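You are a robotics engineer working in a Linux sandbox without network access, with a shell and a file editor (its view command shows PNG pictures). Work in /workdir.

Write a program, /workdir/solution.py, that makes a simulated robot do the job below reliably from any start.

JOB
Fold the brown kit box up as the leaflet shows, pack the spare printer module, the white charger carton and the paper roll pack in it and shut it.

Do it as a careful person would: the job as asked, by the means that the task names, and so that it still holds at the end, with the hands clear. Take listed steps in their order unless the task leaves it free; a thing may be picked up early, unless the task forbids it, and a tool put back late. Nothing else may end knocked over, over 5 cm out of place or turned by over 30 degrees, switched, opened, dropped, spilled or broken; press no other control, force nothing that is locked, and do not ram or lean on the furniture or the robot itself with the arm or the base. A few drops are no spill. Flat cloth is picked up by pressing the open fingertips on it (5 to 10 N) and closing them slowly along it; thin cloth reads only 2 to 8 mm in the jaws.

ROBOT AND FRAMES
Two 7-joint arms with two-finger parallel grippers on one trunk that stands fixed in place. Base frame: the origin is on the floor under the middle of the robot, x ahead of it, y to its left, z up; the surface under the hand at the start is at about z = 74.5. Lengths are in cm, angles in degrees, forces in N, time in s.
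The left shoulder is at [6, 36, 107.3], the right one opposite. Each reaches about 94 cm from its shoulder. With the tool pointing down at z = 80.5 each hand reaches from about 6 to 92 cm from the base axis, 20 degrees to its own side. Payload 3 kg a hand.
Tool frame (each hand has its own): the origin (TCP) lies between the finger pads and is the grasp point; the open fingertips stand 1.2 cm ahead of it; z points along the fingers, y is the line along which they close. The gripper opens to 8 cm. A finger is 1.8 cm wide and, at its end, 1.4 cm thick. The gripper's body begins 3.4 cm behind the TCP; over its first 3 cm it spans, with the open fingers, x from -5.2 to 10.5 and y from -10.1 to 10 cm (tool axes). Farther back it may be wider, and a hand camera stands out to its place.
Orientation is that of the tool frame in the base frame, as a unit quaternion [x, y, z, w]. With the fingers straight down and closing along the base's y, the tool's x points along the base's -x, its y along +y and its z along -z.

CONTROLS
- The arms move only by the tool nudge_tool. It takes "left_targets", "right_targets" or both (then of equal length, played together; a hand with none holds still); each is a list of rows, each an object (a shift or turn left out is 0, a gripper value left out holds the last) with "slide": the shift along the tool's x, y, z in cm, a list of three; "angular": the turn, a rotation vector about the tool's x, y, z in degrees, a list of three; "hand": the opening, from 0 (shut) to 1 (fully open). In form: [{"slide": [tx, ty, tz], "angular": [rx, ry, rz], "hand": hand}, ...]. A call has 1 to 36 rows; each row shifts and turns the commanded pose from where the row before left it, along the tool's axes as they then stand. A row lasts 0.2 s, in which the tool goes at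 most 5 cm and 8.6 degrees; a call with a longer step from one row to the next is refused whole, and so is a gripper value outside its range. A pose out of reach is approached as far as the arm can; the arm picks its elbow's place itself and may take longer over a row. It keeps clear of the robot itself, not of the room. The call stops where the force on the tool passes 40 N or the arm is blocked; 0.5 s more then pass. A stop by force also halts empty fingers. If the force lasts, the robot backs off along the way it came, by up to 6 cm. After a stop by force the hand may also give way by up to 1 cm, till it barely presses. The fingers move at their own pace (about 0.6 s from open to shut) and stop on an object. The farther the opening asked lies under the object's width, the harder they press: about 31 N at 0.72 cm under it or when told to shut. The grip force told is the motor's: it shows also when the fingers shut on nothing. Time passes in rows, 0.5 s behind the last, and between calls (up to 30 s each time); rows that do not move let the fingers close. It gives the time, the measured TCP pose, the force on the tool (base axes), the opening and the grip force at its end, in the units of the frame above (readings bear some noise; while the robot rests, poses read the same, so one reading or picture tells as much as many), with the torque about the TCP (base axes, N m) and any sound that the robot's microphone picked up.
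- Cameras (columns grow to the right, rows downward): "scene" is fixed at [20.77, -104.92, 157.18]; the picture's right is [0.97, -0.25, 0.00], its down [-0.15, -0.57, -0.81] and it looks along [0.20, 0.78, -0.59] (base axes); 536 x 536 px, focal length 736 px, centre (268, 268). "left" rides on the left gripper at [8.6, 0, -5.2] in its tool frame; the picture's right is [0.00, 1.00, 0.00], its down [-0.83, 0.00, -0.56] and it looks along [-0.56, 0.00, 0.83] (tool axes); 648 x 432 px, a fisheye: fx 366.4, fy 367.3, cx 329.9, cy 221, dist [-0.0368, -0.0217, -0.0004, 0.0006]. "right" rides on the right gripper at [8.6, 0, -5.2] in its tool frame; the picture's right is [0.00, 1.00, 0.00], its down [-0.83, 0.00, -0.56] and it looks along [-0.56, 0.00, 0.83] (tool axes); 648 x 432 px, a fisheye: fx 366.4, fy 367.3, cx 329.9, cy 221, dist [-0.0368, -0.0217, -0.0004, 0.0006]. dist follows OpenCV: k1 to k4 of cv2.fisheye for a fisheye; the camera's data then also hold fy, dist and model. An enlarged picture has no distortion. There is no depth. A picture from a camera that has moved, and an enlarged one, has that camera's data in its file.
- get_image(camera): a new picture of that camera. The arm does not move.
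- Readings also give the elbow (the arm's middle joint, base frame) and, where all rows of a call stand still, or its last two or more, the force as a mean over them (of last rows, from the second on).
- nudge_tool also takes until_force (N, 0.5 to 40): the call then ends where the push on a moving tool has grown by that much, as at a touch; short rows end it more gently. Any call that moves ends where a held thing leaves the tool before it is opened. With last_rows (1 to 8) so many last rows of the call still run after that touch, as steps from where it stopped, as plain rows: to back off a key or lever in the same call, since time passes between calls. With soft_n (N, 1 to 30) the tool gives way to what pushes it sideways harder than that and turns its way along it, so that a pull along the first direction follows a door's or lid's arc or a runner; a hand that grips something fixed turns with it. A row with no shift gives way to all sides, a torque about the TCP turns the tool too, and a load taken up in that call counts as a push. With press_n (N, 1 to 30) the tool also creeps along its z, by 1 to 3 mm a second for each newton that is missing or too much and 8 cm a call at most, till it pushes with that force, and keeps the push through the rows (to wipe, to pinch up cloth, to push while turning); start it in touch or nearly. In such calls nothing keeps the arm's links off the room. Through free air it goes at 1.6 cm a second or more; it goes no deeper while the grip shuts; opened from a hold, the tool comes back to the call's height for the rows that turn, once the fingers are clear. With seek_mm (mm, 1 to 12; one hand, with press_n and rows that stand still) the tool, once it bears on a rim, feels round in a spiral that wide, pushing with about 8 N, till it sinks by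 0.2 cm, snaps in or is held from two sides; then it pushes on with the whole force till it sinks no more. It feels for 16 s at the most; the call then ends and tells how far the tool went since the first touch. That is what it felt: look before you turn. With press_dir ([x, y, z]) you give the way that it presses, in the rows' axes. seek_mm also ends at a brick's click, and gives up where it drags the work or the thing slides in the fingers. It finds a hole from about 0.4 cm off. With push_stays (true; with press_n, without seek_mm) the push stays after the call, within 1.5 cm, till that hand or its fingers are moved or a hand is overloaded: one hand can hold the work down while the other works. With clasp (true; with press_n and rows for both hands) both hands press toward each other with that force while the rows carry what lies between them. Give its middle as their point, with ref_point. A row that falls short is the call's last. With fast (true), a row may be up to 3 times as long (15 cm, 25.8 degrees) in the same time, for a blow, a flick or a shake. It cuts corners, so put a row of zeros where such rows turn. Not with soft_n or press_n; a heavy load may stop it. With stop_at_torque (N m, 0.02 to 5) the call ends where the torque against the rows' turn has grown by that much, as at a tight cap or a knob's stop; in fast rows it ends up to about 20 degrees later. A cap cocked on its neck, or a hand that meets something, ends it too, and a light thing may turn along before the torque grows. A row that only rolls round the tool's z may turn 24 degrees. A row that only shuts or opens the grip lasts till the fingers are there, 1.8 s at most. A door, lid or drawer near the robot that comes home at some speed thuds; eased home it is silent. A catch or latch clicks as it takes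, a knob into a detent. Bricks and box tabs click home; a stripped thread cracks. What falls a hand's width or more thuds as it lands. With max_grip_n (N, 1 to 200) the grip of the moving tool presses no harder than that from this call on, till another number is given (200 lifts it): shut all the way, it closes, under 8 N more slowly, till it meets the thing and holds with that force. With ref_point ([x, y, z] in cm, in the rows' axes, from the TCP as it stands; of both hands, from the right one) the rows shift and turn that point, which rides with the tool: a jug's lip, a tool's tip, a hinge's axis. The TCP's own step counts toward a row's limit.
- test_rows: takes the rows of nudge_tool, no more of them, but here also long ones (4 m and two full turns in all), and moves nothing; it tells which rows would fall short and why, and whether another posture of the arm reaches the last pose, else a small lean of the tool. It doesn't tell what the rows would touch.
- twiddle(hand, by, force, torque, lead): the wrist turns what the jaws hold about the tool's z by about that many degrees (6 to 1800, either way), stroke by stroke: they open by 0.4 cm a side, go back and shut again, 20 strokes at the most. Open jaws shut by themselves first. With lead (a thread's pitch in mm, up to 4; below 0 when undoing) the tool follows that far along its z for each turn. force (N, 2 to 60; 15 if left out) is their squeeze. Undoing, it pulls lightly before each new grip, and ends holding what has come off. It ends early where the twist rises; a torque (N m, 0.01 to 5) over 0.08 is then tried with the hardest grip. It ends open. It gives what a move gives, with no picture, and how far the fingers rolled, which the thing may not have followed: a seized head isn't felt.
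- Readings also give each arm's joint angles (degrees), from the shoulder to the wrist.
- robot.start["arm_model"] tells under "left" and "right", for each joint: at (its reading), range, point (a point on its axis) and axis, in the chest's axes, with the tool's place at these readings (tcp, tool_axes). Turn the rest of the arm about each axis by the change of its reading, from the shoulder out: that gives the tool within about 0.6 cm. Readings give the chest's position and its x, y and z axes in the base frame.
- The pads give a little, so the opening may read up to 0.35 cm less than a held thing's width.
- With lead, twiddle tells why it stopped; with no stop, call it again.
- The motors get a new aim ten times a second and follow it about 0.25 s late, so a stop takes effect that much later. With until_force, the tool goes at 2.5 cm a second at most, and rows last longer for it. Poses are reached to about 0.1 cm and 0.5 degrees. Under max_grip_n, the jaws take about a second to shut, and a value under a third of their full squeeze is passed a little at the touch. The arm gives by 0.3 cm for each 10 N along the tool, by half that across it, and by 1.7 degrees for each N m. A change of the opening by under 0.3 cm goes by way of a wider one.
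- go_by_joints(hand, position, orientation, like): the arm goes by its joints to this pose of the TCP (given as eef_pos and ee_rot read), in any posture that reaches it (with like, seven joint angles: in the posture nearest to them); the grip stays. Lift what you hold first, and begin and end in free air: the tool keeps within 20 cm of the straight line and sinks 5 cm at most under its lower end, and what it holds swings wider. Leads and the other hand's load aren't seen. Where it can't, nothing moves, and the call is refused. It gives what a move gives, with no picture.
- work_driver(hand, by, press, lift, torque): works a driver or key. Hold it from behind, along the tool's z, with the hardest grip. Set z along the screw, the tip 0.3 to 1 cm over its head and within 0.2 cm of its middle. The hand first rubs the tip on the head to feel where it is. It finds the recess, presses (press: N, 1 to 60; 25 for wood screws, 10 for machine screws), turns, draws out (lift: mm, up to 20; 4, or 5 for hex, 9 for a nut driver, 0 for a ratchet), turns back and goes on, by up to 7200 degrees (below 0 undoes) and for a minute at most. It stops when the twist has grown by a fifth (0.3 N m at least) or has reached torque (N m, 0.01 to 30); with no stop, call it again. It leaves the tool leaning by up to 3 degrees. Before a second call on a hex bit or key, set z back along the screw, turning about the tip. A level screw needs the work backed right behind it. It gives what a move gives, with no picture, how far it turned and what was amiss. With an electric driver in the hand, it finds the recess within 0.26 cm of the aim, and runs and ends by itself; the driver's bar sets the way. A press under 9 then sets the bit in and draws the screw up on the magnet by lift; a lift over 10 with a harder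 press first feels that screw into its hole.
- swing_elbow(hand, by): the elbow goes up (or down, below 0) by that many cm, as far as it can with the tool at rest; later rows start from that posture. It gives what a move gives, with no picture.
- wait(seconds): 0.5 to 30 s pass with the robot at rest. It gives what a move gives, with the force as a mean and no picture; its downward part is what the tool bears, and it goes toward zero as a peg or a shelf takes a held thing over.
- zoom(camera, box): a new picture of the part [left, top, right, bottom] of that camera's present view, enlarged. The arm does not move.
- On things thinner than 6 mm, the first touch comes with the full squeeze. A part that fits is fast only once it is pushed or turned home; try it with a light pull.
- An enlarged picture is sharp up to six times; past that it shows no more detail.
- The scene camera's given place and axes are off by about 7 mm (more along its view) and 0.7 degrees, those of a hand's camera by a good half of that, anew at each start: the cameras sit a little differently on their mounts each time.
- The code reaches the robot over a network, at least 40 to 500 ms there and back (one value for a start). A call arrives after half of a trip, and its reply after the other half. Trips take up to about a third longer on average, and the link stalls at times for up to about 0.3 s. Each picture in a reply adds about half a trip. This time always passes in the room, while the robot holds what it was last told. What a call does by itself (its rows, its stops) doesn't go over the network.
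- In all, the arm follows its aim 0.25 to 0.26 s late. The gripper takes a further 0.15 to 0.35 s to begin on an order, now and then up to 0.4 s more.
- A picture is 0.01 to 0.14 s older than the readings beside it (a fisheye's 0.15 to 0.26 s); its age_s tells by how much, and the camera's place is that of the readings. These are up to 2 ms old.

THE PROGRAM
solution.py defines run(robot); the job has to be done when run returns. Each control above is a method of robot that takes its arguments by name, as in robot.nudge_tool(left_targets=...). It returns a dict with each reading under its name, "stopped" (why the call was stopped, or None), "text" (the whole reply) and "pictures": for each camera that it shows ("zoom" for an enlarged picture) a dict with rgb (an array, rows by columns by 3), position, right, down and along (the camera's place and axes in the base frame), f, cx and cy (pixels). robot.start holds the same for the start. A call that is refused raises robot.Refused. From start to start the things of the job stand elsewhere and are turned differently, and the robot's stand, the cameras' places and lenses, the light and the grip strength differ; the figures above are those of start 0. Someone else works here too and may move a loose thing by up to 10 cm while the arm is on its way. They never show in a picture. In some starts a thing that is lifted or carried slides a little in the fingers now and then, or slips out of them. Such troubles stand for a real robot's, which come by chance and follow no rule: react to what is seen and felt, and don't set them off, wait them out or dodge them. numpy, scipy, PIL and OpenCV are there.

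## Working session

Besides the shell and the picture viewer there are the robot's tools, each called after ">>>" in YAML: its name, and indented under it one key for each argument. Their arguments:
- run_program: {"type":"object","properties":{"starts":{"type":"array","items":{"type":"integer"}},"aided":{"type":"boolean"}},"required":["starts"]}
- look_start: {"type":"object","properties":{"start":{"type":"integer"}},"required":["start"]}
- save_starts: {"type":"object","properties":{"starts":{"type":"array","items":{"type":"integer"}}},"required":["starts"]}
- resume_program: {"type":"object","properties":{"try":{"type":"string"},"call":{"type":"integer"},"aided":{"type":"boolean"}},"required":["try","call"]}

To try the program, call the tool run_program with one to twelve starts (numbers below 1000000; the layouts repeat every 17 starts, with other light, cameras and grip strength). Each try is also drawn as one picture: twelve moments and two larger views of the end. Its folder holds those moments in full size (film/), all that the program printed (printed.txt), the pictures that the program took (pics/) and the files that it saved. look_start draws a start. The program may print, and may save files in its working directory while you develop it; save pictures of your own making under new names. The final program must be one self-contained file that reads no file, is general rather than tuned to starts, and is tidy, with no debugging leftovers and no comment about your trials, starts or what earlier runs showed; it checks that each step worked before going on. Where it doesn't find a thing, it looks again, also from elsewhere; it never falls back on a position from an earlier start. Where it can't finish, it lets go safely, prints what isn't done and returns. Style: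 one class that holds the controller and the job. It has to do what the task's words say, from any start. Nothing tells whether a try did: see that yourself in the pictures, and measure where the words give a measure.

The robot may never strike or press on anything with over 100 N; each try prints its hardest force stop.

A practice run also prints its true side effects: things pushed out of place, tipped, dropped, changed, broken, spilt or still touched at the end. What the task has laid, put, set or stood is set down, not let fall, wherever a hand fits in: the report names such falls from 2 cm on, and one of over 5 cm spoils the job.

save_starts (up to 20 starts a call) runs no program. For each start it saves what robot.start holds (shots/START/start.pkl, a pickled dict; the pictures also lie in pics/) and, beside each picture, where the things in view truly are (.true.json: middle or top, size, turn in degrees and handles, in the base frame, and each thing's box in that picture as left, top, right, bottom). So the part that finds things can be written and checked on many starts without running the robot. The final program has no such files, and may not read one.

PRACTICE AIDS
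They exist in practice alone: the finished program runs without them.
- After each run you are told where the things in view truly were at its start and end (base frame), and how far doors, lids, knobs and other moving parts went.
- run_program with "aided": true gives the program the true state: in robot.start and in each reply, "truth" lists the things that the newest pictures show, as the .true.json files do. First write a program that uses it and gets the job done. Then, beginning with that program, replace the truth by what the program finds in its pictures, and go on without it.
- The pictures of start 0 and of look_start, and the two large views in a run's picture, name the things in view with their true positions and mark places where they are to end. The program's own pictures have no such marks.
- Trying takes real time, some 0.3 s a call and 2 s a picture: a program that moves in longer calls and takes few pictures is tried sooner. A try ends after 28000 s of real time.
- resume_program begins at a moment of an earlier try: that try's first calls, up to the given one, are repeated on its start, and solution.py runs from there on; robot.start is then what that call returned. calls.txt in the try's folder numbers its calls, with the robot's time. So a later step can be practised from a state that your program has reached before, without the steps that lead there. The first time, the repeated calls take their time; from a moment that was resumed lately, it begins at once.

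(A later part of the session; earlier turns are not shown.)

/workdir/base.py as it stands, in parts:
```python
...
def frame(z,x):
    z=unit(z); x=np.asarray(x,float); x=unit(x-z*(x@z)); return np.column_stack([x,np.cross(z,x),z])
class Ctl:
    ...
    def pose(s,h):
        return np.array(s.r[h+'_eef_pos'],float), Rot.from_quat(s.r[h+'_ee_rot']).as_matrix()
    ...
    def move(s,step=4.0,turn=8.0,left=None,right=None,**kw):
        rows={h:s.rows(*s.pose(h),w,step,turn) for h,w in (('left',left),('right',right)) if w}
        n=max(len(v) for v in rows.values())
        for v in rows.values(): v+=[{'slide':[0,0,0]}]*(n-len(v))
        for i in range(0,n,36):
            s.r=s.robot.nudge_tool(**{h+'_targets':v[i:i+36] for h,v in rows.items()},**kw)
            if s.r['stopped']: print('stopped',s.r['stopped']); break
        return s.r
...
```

View /workdir/pics/o1.png

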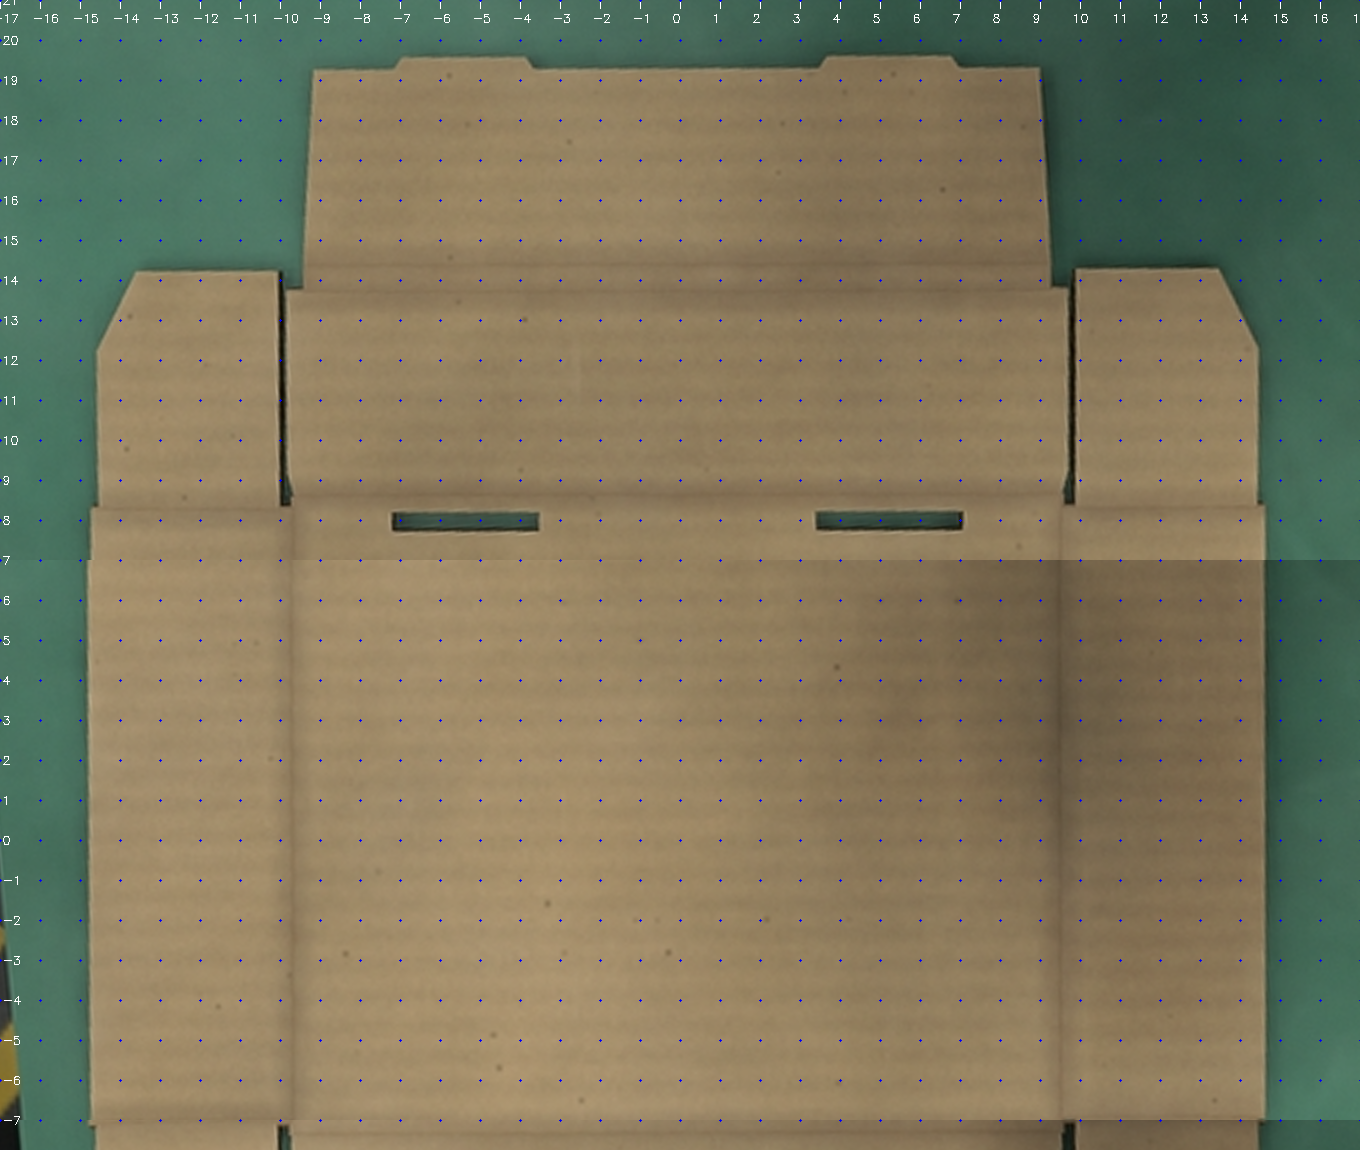

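View /workdir/pics/o2.png

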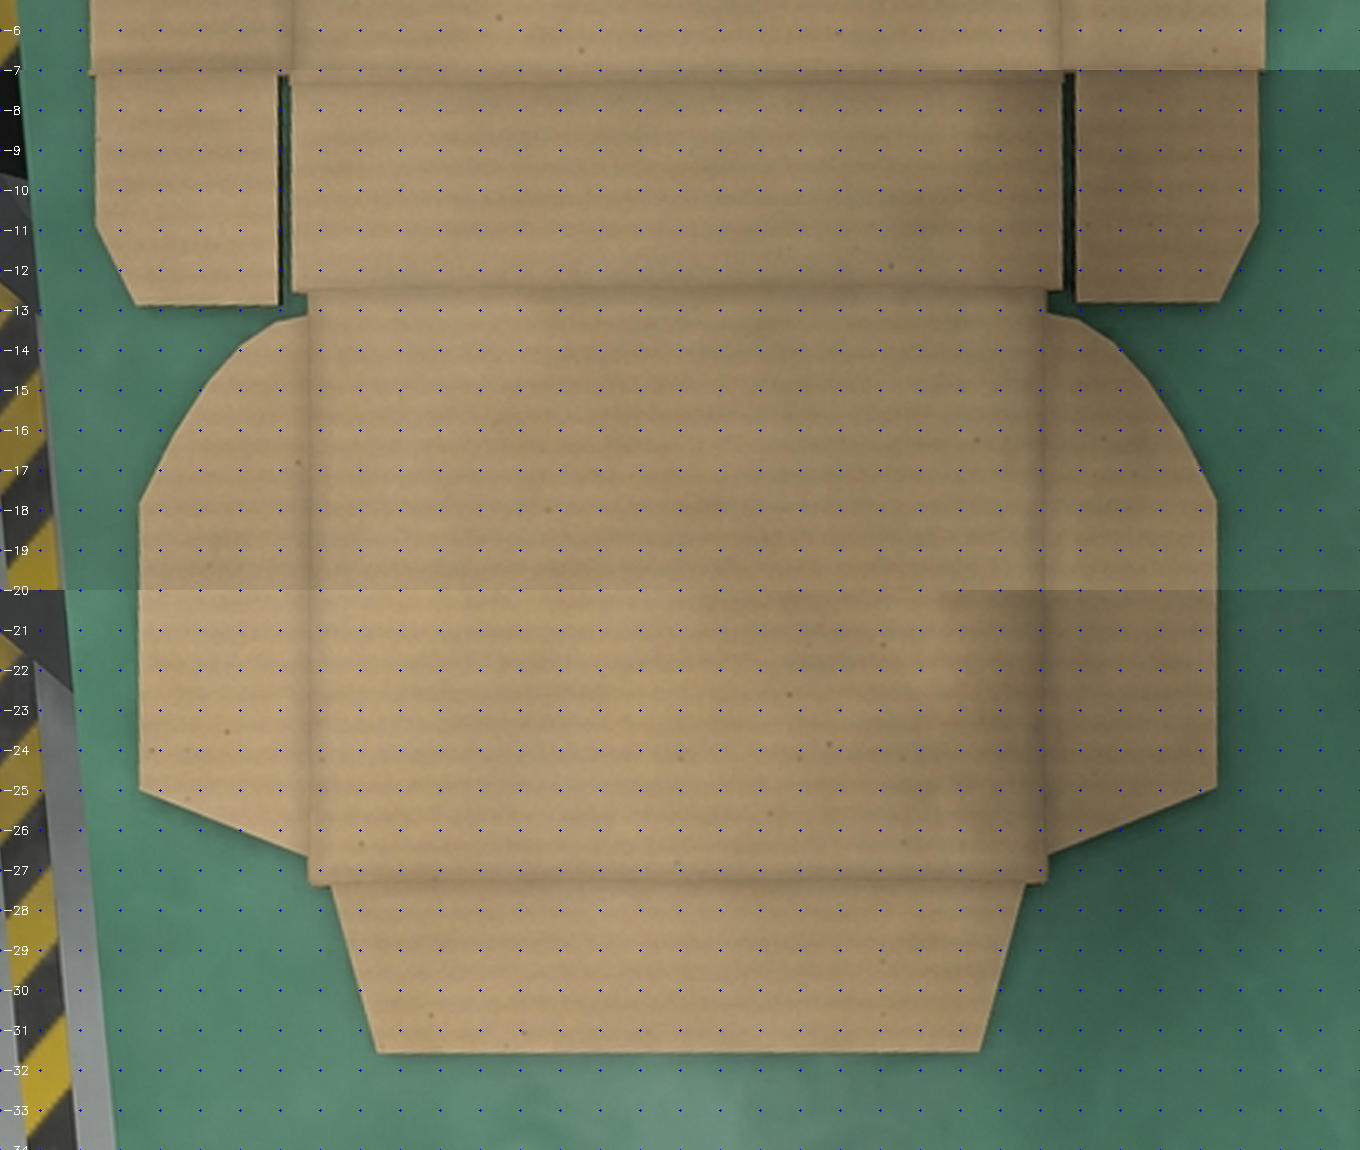

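```bash
cd /workdir
cat > main.py <<'EOF'
DOWN=np.array([0,0,-1.])
class Job(Ctl):
    def find(s):
        t=[t for t in s.r['truth'] if t['name']=='brown kit box'][0]
        a=np.radians(t['yaw']-180); s.B=Rot.from_euler('z',a).as_matrix(); s.o=np.array([*t['centre'][:2],74.5])
    def P(s,x,y,z): return s.o+s.B@[x,y,z]
    def F(s,z,x): return s.B@frame(z,x)
    def log(s,tag=''):
        r=s.r; o=[f"{r['time']:.1f}",tag]
        for h in ('left','right'):
            p,R=s.pose(h); o.append(f"{h[0]} {np.round(s.B.T@(p-s.o),2)} F{np.round(s.B.T@r[h+'_force'],1)}")
        for t in r.get('truth',[]):
            if 'now' in t and abs(t['now'])>.5: o.append(f"{t['name'][14:]}={t['now']}")
            if t['name']=='brown kit box': o.append(f"box{t['centre']} {t['yaw']} t{t['tilt']}")
        print(*o, r['stopped'] or '')
def run(robot):
    c=Job(robot); c.find()
    L=c.F([-.3,-.3,-1],[1,0.0,0]); R=c.F(DOWN,[-1,0,0])
    L=c.F([-.3,-.3,-1],[0,1.0,0])
    c.move(right=[(c.P(-17,-10,20),R,0)]); c.log()
    c.move(left=[(c.P(5,12,20),L,0),(c.P(5,4,4),L)],right=[(c.P(-16,-3,3),R)]); c.log()
    c.move(left=[(c.P(5,4,0),L)],step=.3,until_force=3); c.log('touch'); print(c.r['text'])
    c.r=robot.nudge_tool(left_targets=[{}]*6,press_n=15,push_stays=True); c.log('press'); print(c.r['text'])
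    c.move(right=[(c.P(-16,-3,0),R)],step=.2,until_force=2); c.log('touch')
    c.r=robot.nudge_tool(right_targets=[{}]*3); c.log('rest')
    for i in range(3):
        c.r=robot.nudge_tool(right_targets=[{'slide':[0,0,.1]},{},{},{}]); c.log('dn .1')
    for i in range(6):
        c.r=robot.nudge_tool(right_targets=[{'slide':[0,0,-.1]},{},{},{}]); c.log('up .1')
    robot.get_image(camera='scene'); robot.get_image(camera='right'); robot.get_image(camera='left')
EOF
cat base.py main.py > solution.py
```

```text
(no output)
```

>>> run_program:
  starts: [0]
  aided: true

```text
start 0: the program ran to its end; ended at 30 s after 18 calls; force stops 0; side effects: kit box is still touched; picture: runs/005_start0/film.png
truly, at the start (base frame, cm): brown kit box middle [42.0, -9.6, 74.6], turned 175.0 degrees; spare printer module middle [67.0, 12.7, 76.1], turned 109.0 degrees; brown kit box inside top [42.0, -9.8, 74.8], turned 175.0 degrees; white charger carton middle [32.3, 21.2, 75.9], turned -143.0 degrees; paper roll pack middle [46.4, 25.8, 76.0], turned 125.0 degrees; leaflet middle [75.0, -16.0, 87.8], turned -83.0 degrees; brown kit box left back ear middle [53.3, -21.1, 74.6], turned to 0.0 degrees (shut 90.0, open 0.0); brown kit box left side middle [54.2, -10.7, 74.6], turned to 0.0 degrees (shut 90.0, open 0.0); brown kit box left lid wing middle [51.4, -31.3, 74.6], turned to 0.0 degrees (shut 90.0, open 0.0); brown kit box back wall middle [41.1, -20.1, 74.6], turned to -0.0 degrees (shut 90.0, open 0.0); brown kit box left front ear middle [55.1, -0.2, 74.6], turned to -0.0 degrees (shut 90.0, open 0.0); marker pen middle [81.8, 22.0, 75.4], turned 160.0 degrees; brown kit box lid middle [40.3, -30.0, 74.6], turned to 0.0 degrees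 (shut 90.0, open 0.0); brown kit box front wall middle [43.0, 0.8, 74.6], turned to -0.0 degrees (shut 90.0, open 0.0); brown kit box lid flap middle [39.4, -39.4, 74.6], turned to 0.0 degrees (shut 90.0, open 0.0); brown kit box wall top middle [43.2, 3.7, 74.6], turned to -0.0 degrees (shut 90.0, open 0.0)
truly, at the end (base frame, cm): brown kit box middle [42.0, -9.7, 74.6], turned 175.0 degrees; spare printer module middle [67.0, 12.7, 76.1], turned 109.0 degrees; brown kit box inside top [42.0, -9.8, 74.8], turned 175.0 degrees; white charger carton middle [32.3, 21.2, 75.9], turned -143.0 degrees; paper roll pack middle [46.4, 25.8, 76.0], turned 125.0 degrees; brown kit box right side middle [29.9, -8.6, 74.6], turned to -0.0 degrees (shut 90.0, open 0.0); brown kit box front wall middle [43.0, 0.8, 74.6], turned to 0.0 degrees (shut 90.0, open 0.0); brown kit box right back ear middle [29.0, -19.0, 74.7], turned to 0.0 degrees (shut 90.0, open 0.0); brown kit box left side middle [54.2, -10.8, 74.6], turned to 0.0 degrees (shut 90.0, open 0.0); brown kit box left front ear middle [55.1, -0.3, 74.7], turned to 0.0 degrees (shut 90.0, open 0.0); brown kit box wall top middle [43.2, 3.6, 74.7], turned to -0.0 degrees (shut 90.0, open 0.0); brown kit box inner wall middle [43.5, 6.5, 74.7], turned to -0.0 degrees (shut 90.0, open 0.0); brown kit box right front ear middle [30.8, 1.9, 74.6], turned to 0.0 degrees (shut 90.0, open 0.0); brown kit box back wall middle [41.1, -20.1, 74.6], turned to 0.0 degrees (shut 90.0, open 0.0); brown kit box left back ear middle [53.3, -21.1, 74.6], turned to 0.0 degrees (shut 90.0, open 0.0); brown kit box right lid wing middle [29.1, -29.4, 74.7], turned to -0.0 degrees (shut 90.0, open 0.0)
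truly, parts that move: brown kit box left back ear turns from 90 (shut) to 0 (open) degrees: 0 at the start, 0 to 0 on the way, 0 at the end; brown kit box left side turns from 90 (shut) to 0 (open) degrees: 0 at the start, 0 to 0 on the way, 0 at the end; brown kit box left lid wing turns from 90 (shut) to 0 (open) degrees: 0 at the start, 0 to 0 on the way, 0 at the end; brown kit box back wall turns from 90 (shut) to 0 (open) degrees: -0 at the start, -0 to -0 on the way, 0 at the end; brown kit box left front ear turns from 90 (shut) to 0 (open) degrees: -0 at the start, -0 to -0 on the way, 0 at the end; brown kit box lid turns from 90 (shut) to 0 (open) degrees: 0 at the start, 0 to 0 on the way, 0 at the end; brown kit box front wall turns from 90 (shut) to 0 (open) degrees: -0 at the start, -0 to -0 on the way, 0 at the end; brown kit box lid flap turns from 90 (shut) to 0 (open) degrees: 0 at the start, 0 to 0 on the way, 0 at the end
rot: [0.709, 0.678, -0.193, -0.01]
left_force: [-0.6, 7.9, 13.4]
left_mean force: [-0.7, 6.17, 11.77]
left_still pressing with: 15
left_moment: [0.19, -0.12, 0.08]
left_opening: 0.01
left_gripper_force: 23.8
left_joint angles: [24.0, 40.3, 17.9, 113.1, 18.9, 33.8, -70.5]
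left_elbow: [29.03, 22.83, 126.24]
right_eef_pos: [25.84, -11.26, 77.69]
right_ee_rot: [0.041, 0.999, 0.0, 0.001]
right_force: [0.0, 0.0, -0.1]
right_mean force: [-0.02, 0.08, -0.19]
right_moment: [0.02, 0.02, 0.02]
right_opening: 0.0
right_gripper_force: 24.5
right_joint angles: [-31.9, -56.1, 109.4, 159.5, 94.6, 51.6, -2.4]
right_elbow: [-13.42, -14.64, 122.66]
left joints allow a turn about the tool's z of: [180.0, -210.0]
chest position: [-0.02, 0.04, 107.29]
chest axes: [[1.0, 0.0, 0.0002], [0.0, 1.0, -0.0002], [-0.0002, 0.0002, 1.0]]
stopped stopped in row 12 (right hand): the force on the tool changed by as much as was asked; the commanded pose now lies on the row's line, as far along as the tool got
14.7 touch l [5.06 4.03 1.76] F[-0.9  6.8 13.1] r [-16.    -3.12   1.24] F[-0.4  0.6 -0.6] box[42.0, -9.7, 74.6] 175.0 t0 stopped in row 12 (right hand): the force on the tool changed by as much as was asked; the commanded pose now lies on the row's line, as far along as the tool got
16.0 rest l [5.06 4.02 1.76] F[-1.3  7.1 14. ] r [-16.    -3.11   1.24] F[-0.3  0.4  0.8] box[42.0, -9.7, 74.6] 175.0 t0 
17.5 dn .1 l [5.06 4.01 1.76] F[-0.8  6.2 13.4] r [-15.95  -3.12   1.26] F[-1.1 -0.3  3.3] box[42.0, -9.7, 74.6] 175.0 t0 
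18.9 dn .1 l [5.04 4.   1.73] F[-0.3  5.8 14. ] r [-15.95  -3.12   1.26] F[-1.2 -0.5  8.9] box[42.0, -9.7, 74.6] 175.0 t0 
20.4 dn .1 l [5.03 3.99 1.72] F[ 0.9  5.5 13.8] r [-15.95  -3.11   1.26] F[-2.7 -3.8 12.8] box[42.0, -9.7, 74.6] 175.0 t0 
21.9 up .1 l [5.03 3.99 1.72] F[ 1.5  4.7 14.4] r [-15.95  -3.11   1.26] F[-2.  -3.4  9.6] box[42.0, -9.7, 74.6] 175.0 t0 
23.4 up .1 l [5.03 3.98 1.72] F[ 0.8  4.8 13.8] r [-15.95  -3.11   1.26] F[-0.6  0.4  7.1] box[42.0, -9.7, 74.6] 175.0 t0 
24.9 up .1 l [5.03 3.97 1.72] F[ 0.7  4.2 14.5] r [-15.95  -3.11   1.26] F[ 0.5 -0.2  3.2] box[42.0, -9.7, 74.6] 175.0 t0 
26.3 up .1 l [5.03 3.97 1.72] F[ 0.7  4.4 14.6] r [-15.87  -3.14   1.24] F[ 0.7 -0.5 -0.4] box[42.0, -9.7, 74.6] 175.0 t0 
27.8 up .1 l [5.03 3.96 1.72] F[ 0.8  4.8 14. ] r [-15.87  -3.12   1.36] F[-0.6  0.7 -0.5] box[42.0, -9.7, 74.6] 175.0 t0 
29.3 up .1 l [5.03 3.96 1.72] F[ 0.4  5.1 14.5] r [-15.87  -3.12   1.52] F[0.5 0.2 0.4] box[42.0, -9.7, 74.6] 175.0 t0
```

```bash
cd /workdir; head -12 runs/005_start0/printed.txt | cut -c1-400; python3 - <<'EOF'
import cv2,glob,numpy as np
f=sorted(glob.glob('runs/005_start0/pics/*.png'))[-3:]
ims=[cv2.imread(x) for x in f]; ims=[cv2.resize(i,(int(i.shape[1]*432/i.shape[0]),432)) for i in ims]
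cv2.imwrite('pics/v.png',np.hstack(ims)); print(cv2.imread('runs/005_start0/film.png').shape, cv2.imread(glob.glob('runs/005_start0/film/*')[0]).shape)
EOF
```

```text
3.3  l [11.86 48.41 28.66] F[-0.   0.3 -0.4] r [-17.    -9.91  19.83] F[0.3 0.5 0.6] box[42.0, -9.6, 74.6] 175.0 t0 
7.4  l [4.84 3.97 3.83] F[0.7 0.1 0.6] r [-15.94  -3.08   3.18] F[ 0.3 -0.2 -0.1] box[42.0, -9.6, 74.6] 175.0 t0 
stopped stopped in row 8 (left hand): the force on the tool changed by as much as was asked; the commanded pose now lies on the row's line, as far along as the tool got
9.7 touch l [5.07 4.11 2.02] F[0.  0.  1.5] r [-15.94  -3.08   3.18] F[ 0.4  0.2 -0.5] box[42.0, -9.6, 74.6] 175.0 t0 stopped in row 8 (left hand): the force on the tool changed by as much as was asked; the commanded pose now lies on the row's line, as far along as the tool got
time: 9.7
left_eef_pos: [47.41, -5.95, 76.52]
left_ee_rot: [0.71, 0.676, -0.197, -0.011]
left_force: [0.0, 0.0, 1.5]
left_moment: [-0.02, -0.02, -0.01]
left_opening: 0.01
left_gripper_force: 23.8
left_joint angles: [23.7, 40.0, 18.2, 113.0, 19.1, 34.5, -70.9]
(1000, 1280, 3) (400, 640, 3)
```

View /workdir/runs/005_start0/film.png

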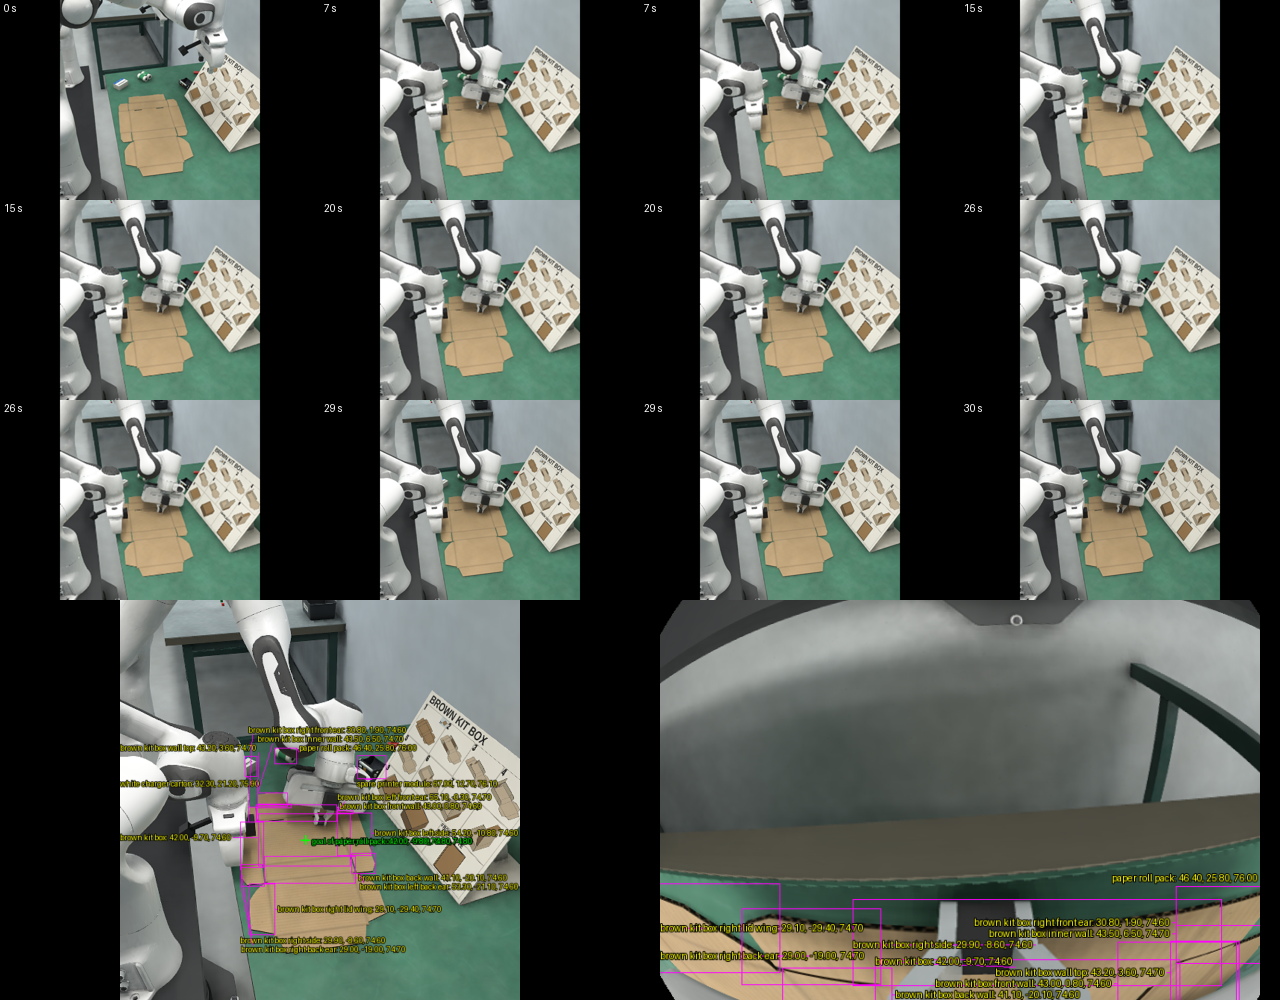

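```bash
cd /workdir; cat > base.py <<'EOF'
import numpy as np, json, cv2
from scipy.spatial.transform import Rotation as Rot
np.set_printoptions(suppress=True,linewidth=200)
DOWN=np.array([0,0,-1.])
def unit(v):
    v=np.asarray(v,float); return v/np.linalg.norm(v)
def frame(z,x):
    z=unit(z); x=np.asarray(x,float); x=unit(x-z*(x@z)); return np.column_stack([x,np.cross(z,x),z])
def rot(axis,deg): return Rot.from_rotvec(unit(axis)*deg,degrees=True).as_matrix()
def cs(a): return np.cos(np.radians(a)),np.sin(np.radians(a))
HANDS=('left','right')
class Ctl:
    def __init__(s,robot):
        s.robot=robot; s.r=robot.start; s.cmd={h:s.pose(h) for h in HANDS}; s.find(); s.n=0
    def pose(s,h):
        return np.array(s.r[h+'_eef_pos'],float), Rot.from_quat(s.r[h+'_ee_rot']).as_matrix()
    def force(s,h): return np.array(s.r.get(h+'_mean force',s.r[h+'_force']),float)
    def rows(s,p,R,way,step=4.0,turn=8.0):
        out=[]
        for w in way:
            q,Q=np.array(w[0],float),w[1]
            rv=Rot.from_matrix(R.T@Q).as_rotvec(degrees=True)
            n=max(1,int(np.ceil(max(np.linalg.norm(q-p)/step,np.linalg.norm(rv)/turn))))
            for i in range(n):
                row={'slide':list(R.T@(q-p)/(n-i)),'angular':list(rv/n)}
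                if len(w)>2 and w[2] is not None: row['hand']=w[2]
                p=p+(q-p)/(n-i); R=R@Rot.from_rotvec(rv/n,degrees=True).as_matrix()
                out.append((row,p,R))
        return out
    def move(s,step=4.0,turn=8.0,left=None,right=None,rest=0,**kw):
        rows={h:s.rows(*s.cmd[h],w,step,turn) for h,w in (('left',left),('right',right)) if w}
        n=max(len(v) for v in rows.values())+rest
        for v in rows.values(): v+=[({},*v[-1][1:])]*(n-len(v))
        for i in range(0,n,36):
            s.r=s.robot.nudge_tool(**{h+'_targets':[x[0] for x in v[i:i+36]] for h,v in rows.items()},**kw); s.n+=1
            for h,v in rows.items():
                p,R=s.pose(h)
                if s.r['stopped']:
                    pts=[s.cmd[h]]+[x[1:] for x in v[i:i+36]]
                    best=None
                    for (a,A),(b,Bm) in zip(pts,pts[1:]):
                        t=np.clip((p-a)@(b-a)/max((b-a)@(b-a),1e-9),0,1); q=a+t*(b-a)
                        if best is None or np.linalg.norm(q-p)<best[0]: best=(np.linalg.norm(q-p),q,A@Rot.from_rotvec(t*Rot.from_matrix(A.T@Bm).as_rotvec()).as_matrix())
                    s.cmd[h]=best[1:]
                else: s.cmd[h]=v[min(n,i+36)-1][1:]
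                if 'press_n' in kw:
                    q,Q=s.cmd[h]; d=Q@unit(kw.get('press_dir',[0,0,1]))
                    s.cmd[h]=(q+d*((p-q)@d+kw['press_n']*.025),Q)
            if s.r['stopped']:
                if 'until_force' not in kw: print('STOP',s.r['stopped'])
                break
        return s.r
    def still(s,h,n=3,**kw): return s.move(**{h:[s.cmd[h]]},rest=n-1,**kw)
    def by(s,h,d,**kw):
        p,R=s.cmd[h]; return s.move(**{h:[(p+s.B@d,R)]},**kw)
    def hold(s,h,n=15):
        s.by(h,[0,0,-4],step=.4,until_force=3)
        s.still(h,6,press_n=n,push_stays=True,press_dir=list(s.cmd[h][1].T@DOWN))
    def cam_pose(s,pos,at,down):
        along=unit(np.array(at)-pos); d=np.array(down,float); d=unit(d-along*(d@along))
        C=np.column_stack([np.cross(d,along),d,along])
        T=np.column_stack([[0,1,0],[-.8272,0,-.562],[-.562,0,.8272]])
        R=Rot.from_matrix(C@T.T).as_matrix()
        return np.array(pos)-R@[8.6,0,-5.2],R
    def find(s):
        t=[t for t in s.r['truth'] if t['name']=='brown kit box'][0]
        a=np.radians(t['yaw']-180); s.B=Rot.from_euler('z',a).as_matrix(); s.o=np.array([*t['centre'][:2],74.5])
    def P(s,x,y,z): return s.o+s.B@[x,y,z]
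    def F(s,z,x): return s.B@frame(z,x)
    def pic(s,*cams):
        for c in cams: s.robot.get_image(camera=c); s.n+=1
    def log(s,tag='',hands=HANDS):
        r=s.r; o=[f"#{s.n} {r['time']:.0f}",tag]
        for h in hands:
            p,R=s.pose(h); o.append(f"{h[0]}{np.round(s.B.T@(p-s.o),2)} F{np.round(s.B.T@s.force(h),1)}")
            e=np.linalg.norm(p-s.cmd[h][0]); ea=Rot.from_matrix(R.T@s.cmd[h][1]).magnitude()*57.3
            if e>.6 or ea>3: o.append(f'ERR{e:.1f},{ea:.0f}')
        for t in sorted(r.get('truth',[]),key=lambda t:t['name']):
            if 'now' in t and abs(t['now'])>.5: o.append(f"{''.join(w[0] for w in t['name'][14:].split())}={t['now']:.0f}")
            if t['name']=='brown kit box': o.append(f"box{np.round(s.B.T@(t['centre']-s.o),1)} {t['yaw']:.0f} t{t['tilt']}")
        print(*o, 'stop' if r['stopped'] else '')
EOF
cat > main.py <<'EOF'
def run(robot):
    c=Ctl(robot)
    R=c.F(DOWN,[-1,0,0]); L=c.F([-.3,-.3,-1],[0,1.0,0])
    c.move(right=[(c.P(-17,-10,20),R,0)])
    c.move(left=[(c.P(5,12,20),L,0),(c.P(5,4,4),L)],right=[(c.P(-16,-3,3),R)]); c.log()
    c.hold('left'); c.log('hold')
    c.by('right',[0,0,-3],step=.2,until_force=2); c.log('touch')
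    c.by('right',[0,0,.03],rest=2); c.log()
    c.by('right',[1.5,0,0],step=.05,until_force=4); c.log('edge')
    c.by('right',[.1,0,0],rest=3); c.log('edge')
    p0=c.B.T@(c.cmd['right'][0]-c.o); r=5.05
    def at(a,r=r): 
        co,si=cs(a); return (c.P(p0[0]+5.05-r*co,p0[1],p0[2]+r*si),R)
    for a in (3,6,10,15,20,30,40,50,60):
        c.move(right=[at(a)],step=.2,rest=3); c.log(f'a{a}')
    c.pic('right','left')
    for a in (70,80,90):
        c.move(right=[at(a,4.5)],step=.4,rest=3); c.log(f'a{a}')
    c.by('right',[-3,0,0],rest=3); c.log('off')
    c.still('right',20); c.log('wait')
    c.pic('right','left')
EOF
cat base.py main.py > solution.py
```

```text
(no output)
```

>>> run_program:
  starts: [0]
  aided: true

```text
start 0: the program ran to its end; ended at 49 s after 26 calls; force stops 2, the hardest at 40 N; side effects: kit box is still touched; picture: runs/006_start0/film.png
truly, at the start (base frame, cm): brown kit box middle [42.0, -9.6, 74.6], turned 175.0 degrees; spare printer module middle [67.0, 12.7, 76.1], turned 109.0 degrees; brown kit box inside top [42.0, -9.8, 74.8], turned 175.0 degrees; white charger carton middle [32.3, 21.2, 75.9], turned -143.0 degrees; paper roll pack middle [46.4, 25.8, 76.0], turned 125.0 degrees; leaflet middle [75.0, -16.0, 87.8], turned -83.0 degrees; brown kit box left back ear middle [53.3, -21.1, 74.6], turned to 0.0 degrees (shut 90.0, open 0.0); brown kit box left side middle [54.2, -10.7, 74.6], turned to 0.0 degrees (shut 90.0, open 0.0); brown kit box left lid wing middle [51.4, -31.3, 74.6], turned to 0.0 degrees (shut 90.0, open 0.0); brown kit box back wall middle [41.1, -20.1, 74.6], turned to -0.0 degrees (shut 90.0, open 0.0); brown kit box left front ear middle [55.1, -0.2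, 74.6], turned to -0.0 degrees (shut 90.0, open 0.0); marker pen middle [81.8, 22.0, 75.4], turned 160.0 degrees; brown kit box lid middle [40.3, -30.0, 74.6], turned to 0.0 degrees (shut 90.0, open 0.0); brown kit box front wall middle [43.0, 0.8, 74.6], turned to -0.0 degrees (shut 90.0, open 0.0); brown kit box lid flap middle [39.4, -39.4, 74.6], turned to 0.0 degrees (shut 90.0, open 0.0); brown kit box wall top middle [43.2, 3.7, 74.6], turned to -0.0 degrees (shut 90.0, open 0.0)
truly, at the end (base frame, cm): brown kit box middle [42.1, -9.6, 74.6], turned 175.0 degrees; spare printer module middle [67.0, 12.7, 76.1], turned 109.0 degrees; brown kit box inside top [42.0, -9.8, 74.8], turned 175.0 degrees; white charger carton middle [32.3, 21.2, 75.9], turned -143.0 degrees; paper roll pack middle [46.4, 25.8, 76.0], turned 125.0 degrees; brown kit box right side middle [29.9, -8.6, 74.6], turned to 0.0 degrees (shut 90.0, open 0.0); brown kit box front wall middle [43.0, 0.8, 74.7], turned to 0.0 degrees (shut 90.0, open 0.0); brown kit box left side middle [54.2, -10.7, 74.7], turned to 0.0 degrees (shut 90.0, open 0.0); brown kit box right back ear middle [29.0, -19.0, 74.7], turned to 0.0 degrees (shut 90.0, open 0.0); brown kit box left front ear middle [55.1, -0.2, 74.7], turned to 0.0 degrees (shut 90.0, open 0.0); brown kit box wall top middle [43.2, 3.7, 74.7], turned to -0.0 degrees (shut 90.0, open 0.0); brown kit box inner wall middle [43.5, 6.5, 74.7], turned to -0.0 degrees (shut 90.0, open 0.0); brown kit box right front ear middle [30.8, 1.9, 74.6], turned to 0.0 degrees (shut 90.0, open 0.0); brown kit box back wall middle [41.1, -20.1, 74.6], turned to 0.0 degrees (shut 90.0, open 0.0); brown kit box left back ear middle [53.3, -21.1, 74.7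], turned to 0.0 degrees (shut 90.0, open 0.0); brown kit box right lid wing middle [29.1, -29.3, 74.6], turned to -0.0 degrees (shut 90.0, open 0.0)
truly, parts that move: brown kit box left back ear turns from 90 (shut) to 0 (open) degrees: 0 at the start, 0 to 0 on the way, 0 at the end; brown kit box left side turns from 90 (shut) to 0 (open) degrees: 0 at the start, 0 to 0 on the way, 0 at the end; brown kit box left lid wing turns from 90 (shut) to 0 (open) degrees: 0 at the start, 0 to 0 on the way, 0 at the end; brown kit box back wall turns from 90 (shut) to 0 (open) degrees: -0 at the start, -0 to -0 on the way, 0 at the end; brown kit box left front ear turns from 90 (shut) to 0 (open) degrees: -0 at the start, -0 to -0 on the way, 0 at the end; brown kit box lid turns from 90 (shut) to 0 (open) degrees: 0 at the start, 0 to 0 on the way, 0 at the end; brown kit box front wall turns from 90 (shut) to 0 (open) degrees: -0 at the start, -0 to -0 on the way, 0 at the end; brown kit box lid flap turns from 90 (shut) to 0 (open) degrees: 0 at the start, 0 to 0 on the way, 0 at the end
.1] box[0.  0.  0.1] 175 t0 
#4 11 hold l[4.98 4.06 1.74] F[-5.1  2.7 12. ] r[-15.93  -2.96   3.02] F[-0.1 -0.1 -0.1] box[0.  0.  0.1] 175 t0 
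#5 14 touch l[5.01 4.02 1.93] F[-1.2  0.8  4.4] r[-15.93  -3.04   1.24] F[-0.3  0.6 -0.6] box[0.1 0.  0.1] 175 t0 stop
#6 15  l[5.02 4.02 1.94] F[-2.1  0.8  4.8] r[-15.93  -3.03   1.25] F[-0.1  0.5 -0. ] box[0.1 0.  0.1] 175 t0 
#7 17 edge l[5.02 4.03 1.99] F[-0.9  0.5  3.3] ERR0.6,0 r[-15.7   -3.05   1.23] F[0.  0.8 0. ] box[0.1 0.  0.1] 175 t0 stop
STOP stopped in row 2 (right hand): the force on the tool passed its limit at 40 N (the readings are from after the stop); the commanded pose is now the measured one
#8 18 edge l[5.02 4.03 2.01] F[ 0.2 -1.3  1.2] ERR0.6,0 r[-15.64  -2.99   1.23] F[-0.1 -1.1  0.2] box[0.1 0.  0.1] 175 t0 stop
#9 20 a3 l[5.02 4.03 2.02] F[-0.2 -0.2  1. ] ERR0.7,0 r[-15.64  -2.91   1.43] F[-0.3  0.1 -0.1] box[0.1 0.  0.1] 175 t0 
#10 22 a6 l[5.02 4.03 2.02] F[-0.2 -0.1  1.1] ERR0.7,0 r[-15.64  -2.99   1.71] F[ 0.3 -0.1  0. ] box[0.1 0.  0.1] 175 t0 
#11 23 a10 l[5.02 4.03 2.02] F[ 0.  -0.   0.5] ERR0.7,0 r[-15.59  -3.01   2.08] F[0.3 0.3 0.1] box[0.1 0.  0.1] 175 t0 
#12 25 a15 l[5.02 4.03 2.02] F[-0.1 -0.   0.9] ERR0.7,0 r[-15.47  -3.     2.48] F[-0.3 -0.4  0. ] box[0.1 0.  0.1] 175 t0 
#13 27 a20 l[5.02 4.03 2.02] F[-0.  -0.1  1.2] ERR0.7,0 r[-15.36  -3.09   2.93] F[-0.  -0.1  0.1] box[0.1 0.  0.1] 175 t0 
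#14 29 a30 l[5.02 4.03 2.02] F[-0.  -0.3  0.9] ERR0.7,0 r[-15.04  -2.98   3.72] F[0.2 0.1 0. ] box[0.1 0.  0.1] 175 t0 
#15 32 a40 l[5.02 4.03 2.02] F[0.  0.2 1.2] ERR0.7,0 r[-14.51  -3.01   4.4 ] F[-0.1 -0.  -0.4] box[0.1 0.  0.1] 175 t0 
#16 34 a50 l[5.02 4.03 2.02] F[ 0.3 -0.2  0.9] ERR0.7,0 r[-13.98  -3.01   5.03] F[ 0.1 -0.2  0.1] box[0.1 0.  0.1] 175 t0 
#17 36 a60 l[5.02 4.03 2.02] F[-0.1  0.   1.2] ERR0.7,0 r[-13.33  -3.     5.54] F[ 0.2  0.  -0.2] box[0.1 0.  0.1] 175 t0 
#20 39 a70 l[5.02 4.03 2.02] F[-0.4 -0.2  1. ] ERR0.7,0 r[-12.32  -2.88   5.45] F[ 0.2 -0.   0.1] box[0.1 0.  0.1] 175 t0 
#21 40 a80 l[5.02 4.03 2.02] F[-0.2 -0.   1.1] ERR0.7,0 r[-11.56  -3.03   5.66] F[ 0.1 -0.2 -0.1] box[0.1 0.  0.1] 175 t0 
#22 42 a90 l[5.02 4.03 2.02] F[-0.2  0.3  1. ] ERR0.7,0 r[-10.74  -2.99   5.65] F[ 0.2 -0.1  0. ] box[0.1 0.  0.1] 175 t0 
#23 44 off l[5.02 4.02 2.02] F[-0.3 -0.4  1.2] ERR0.7,0 r[-13.76  -3.3    5.61] F[-0.4 -0.1  0.1] box[0.1 0.  0.1] 175 t0 
#24 48 wait l[5.02 4.03 2.02] F[-0.3 -0.5  1.2] ERR0.7,0 r[-13.77  -3.29   5.61] F[-0.1  0.   0. ] box[0.1 0.  0.1] 175 t0
```

```bash
cd /workdir; cat $(ls -d runs/* | tail -1)/printed.txt | head -12
```

```text
#2 7  l[4.87 3.99 3.8 ] F[0.5 0.  0.4] r[-15.91  -2.97   3.01] F[ 0.3 -0.2 -0.1] box[0.  0.  0.1] 175 t0 
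#4 11 hold l[4.98 4.06 1.74] F[-5.1  2.7 12. ] r[-15.93  -2.96   3.02] F[-0.1 -0.1 -0.1] box[0.  0.  0.1] 175 t0 
#5 14 touch l[5.01 4.02 1.93] F[-1.2  0.8  4.4] r[-15.93  -3.04   1.24] F[-0.3  0.6 -0.6] box[0.1 0.  0.1] 175 t0 stop
#6 15  l[5.02 4.02 1.94] F[-2.1  0.8  4.8] r[-15.93  -3.03   1.25] F[-0.1  0.5 -0. ] box[0.1 0.  0.1] 175 t0 
#7 17 edge l[5.02 4.03 1.99] F[-0.9  0.5  3.3] ERR0.6,0 r[-15.7   -3.05   1.23] F[0.  0.8 0. ] box[0.1 0.  0.1] 175 t0 stop
STOP stopped in row 2 (right hand): the force on the tool passed its limit at 40 N (the readings are from after the stop); the commanded pose is now the measured one
#8 18 edge l[5.02 4.03 2.01] F[ 0.2 -1.3  1.2] ERR0.6,0 r[-15.64  -2.99   1.23] F[-0.1 -1.1  0.2] box[0.1 0.  0.1] 175 t0 stop
#9 20 a3 l[5.02 4.03 2.02] F[-0.2 -0.2  1. ] ERR0.7,0 r[-15.64  -2.91   1.43] F[-0.3  0.1 -0.1] box[0.1 0.  0.1] 175 t0 
#10 22 a6 l[5.02 4.03 2.02] F[-0.2 -0.1  1.1] ERR0.7,0 r[-15.64  -2.99   1.71] F[ 0.3 -0.1  0. ] box[0.1 0.  0.1] 175 t0 
#11 23 a10 l[5.02 4.03 2.02] F[ 0.  -0.   0.5] ERR0.7,0 r[-15.59  -3.01   2.08] F[0.3 0.3 0.1] box[0.1 0.  0.1] 175 t0 
#12 25 a15 l[5.02 4.03 2.02] F[-0.1 -0.   0.9] ERR0.7,0 r[-15.47  -3.     2.48] F[-0.3 -0.4  0. ] box[0.1 0.  0.1] 175 t0 
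#13 27 a20 l[5.02 4.03 2.02] F[-0.  -0.1  1.2] ERR0.7,0 r[-15.36  -3.09   2.93] F[-0.  -0.1  0.1] box[0.1 0.  0.1] 175 t0 
```

```bash
cd /workdir; cat runs/006_start0/calls.txt | head -12; cat > main.py <<'EOF'
def short(r): print('   ',' | '.join(l for l in r['text'].split('\n') if not any(k in l for k in ('joint','elbow','chest','ee_rot','opening','gripper_f','time'))))
def run(robot):
    c=Ctl(robot)
    R=c.F(DOWN,[-1,0,0]); L=c.F([-.3,-.3,-1],[0,1.0,0])
    c.move(right=[(c.P(-17,-10,20),R,0)])
    c.move(left=[(c.P(5,12,20),L,0),(c.P(5,4,4),L)],right=[(c.P(-16.2,-3,3),R)]); c.log()
    c.by('right',[0,0,-3],step=.2,until_force=2); c.log('touch')
    c.by('right',[0,0,.08],rest=2); c.log()
    c.hold('left'); c.log('hold'); short(c.r)
    for i in range(9):
        c.by('right',[.1,0,0],rest=3); c.log('edge')
        if i==0: short(c.r)
        if c.force('right')[0]<-5 or c.r['stopped']: break
    c.pic('right')
    p0=c.B.T@(c.cmd['right'][0]-c.o); r=5.05
    def at(a,r=r): 
        co,si=cs(a); return (c.P(p0[0]+5.05-r*co,p0[1],p0[2]+r*si),R)
    for a in (3,6,10,15,20,30):
        c.move(right=[at(a)],step=.2,rest=3); c.log(f'a{a}')
    c.pic('right','left')
EOF
cat base.py main.py > solution.py; cat > last.sh <<'EOF'
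#!/bin/bash
d=$(ls -d /workdir/runs/* | tail -1); echo $d; cat $d/printed.txt
EOF
chmod +x last.sh
```

```text
1 3.3 s nudge_tool
2 7.4 s nudge_tool
3 9.3 s nudge_tool
4 11.2 s nudge_tool
5 14.1 s nudge_tool
6 15.3 s nudge_tool
7 17.3 s nudge_tool
8 18.4 s nudge_tool
9 20.0 s nudge_tool
10 21.7 s nudge_tool
11 23.4 s nudge_tool
12 25.3 s nudge_tool
```

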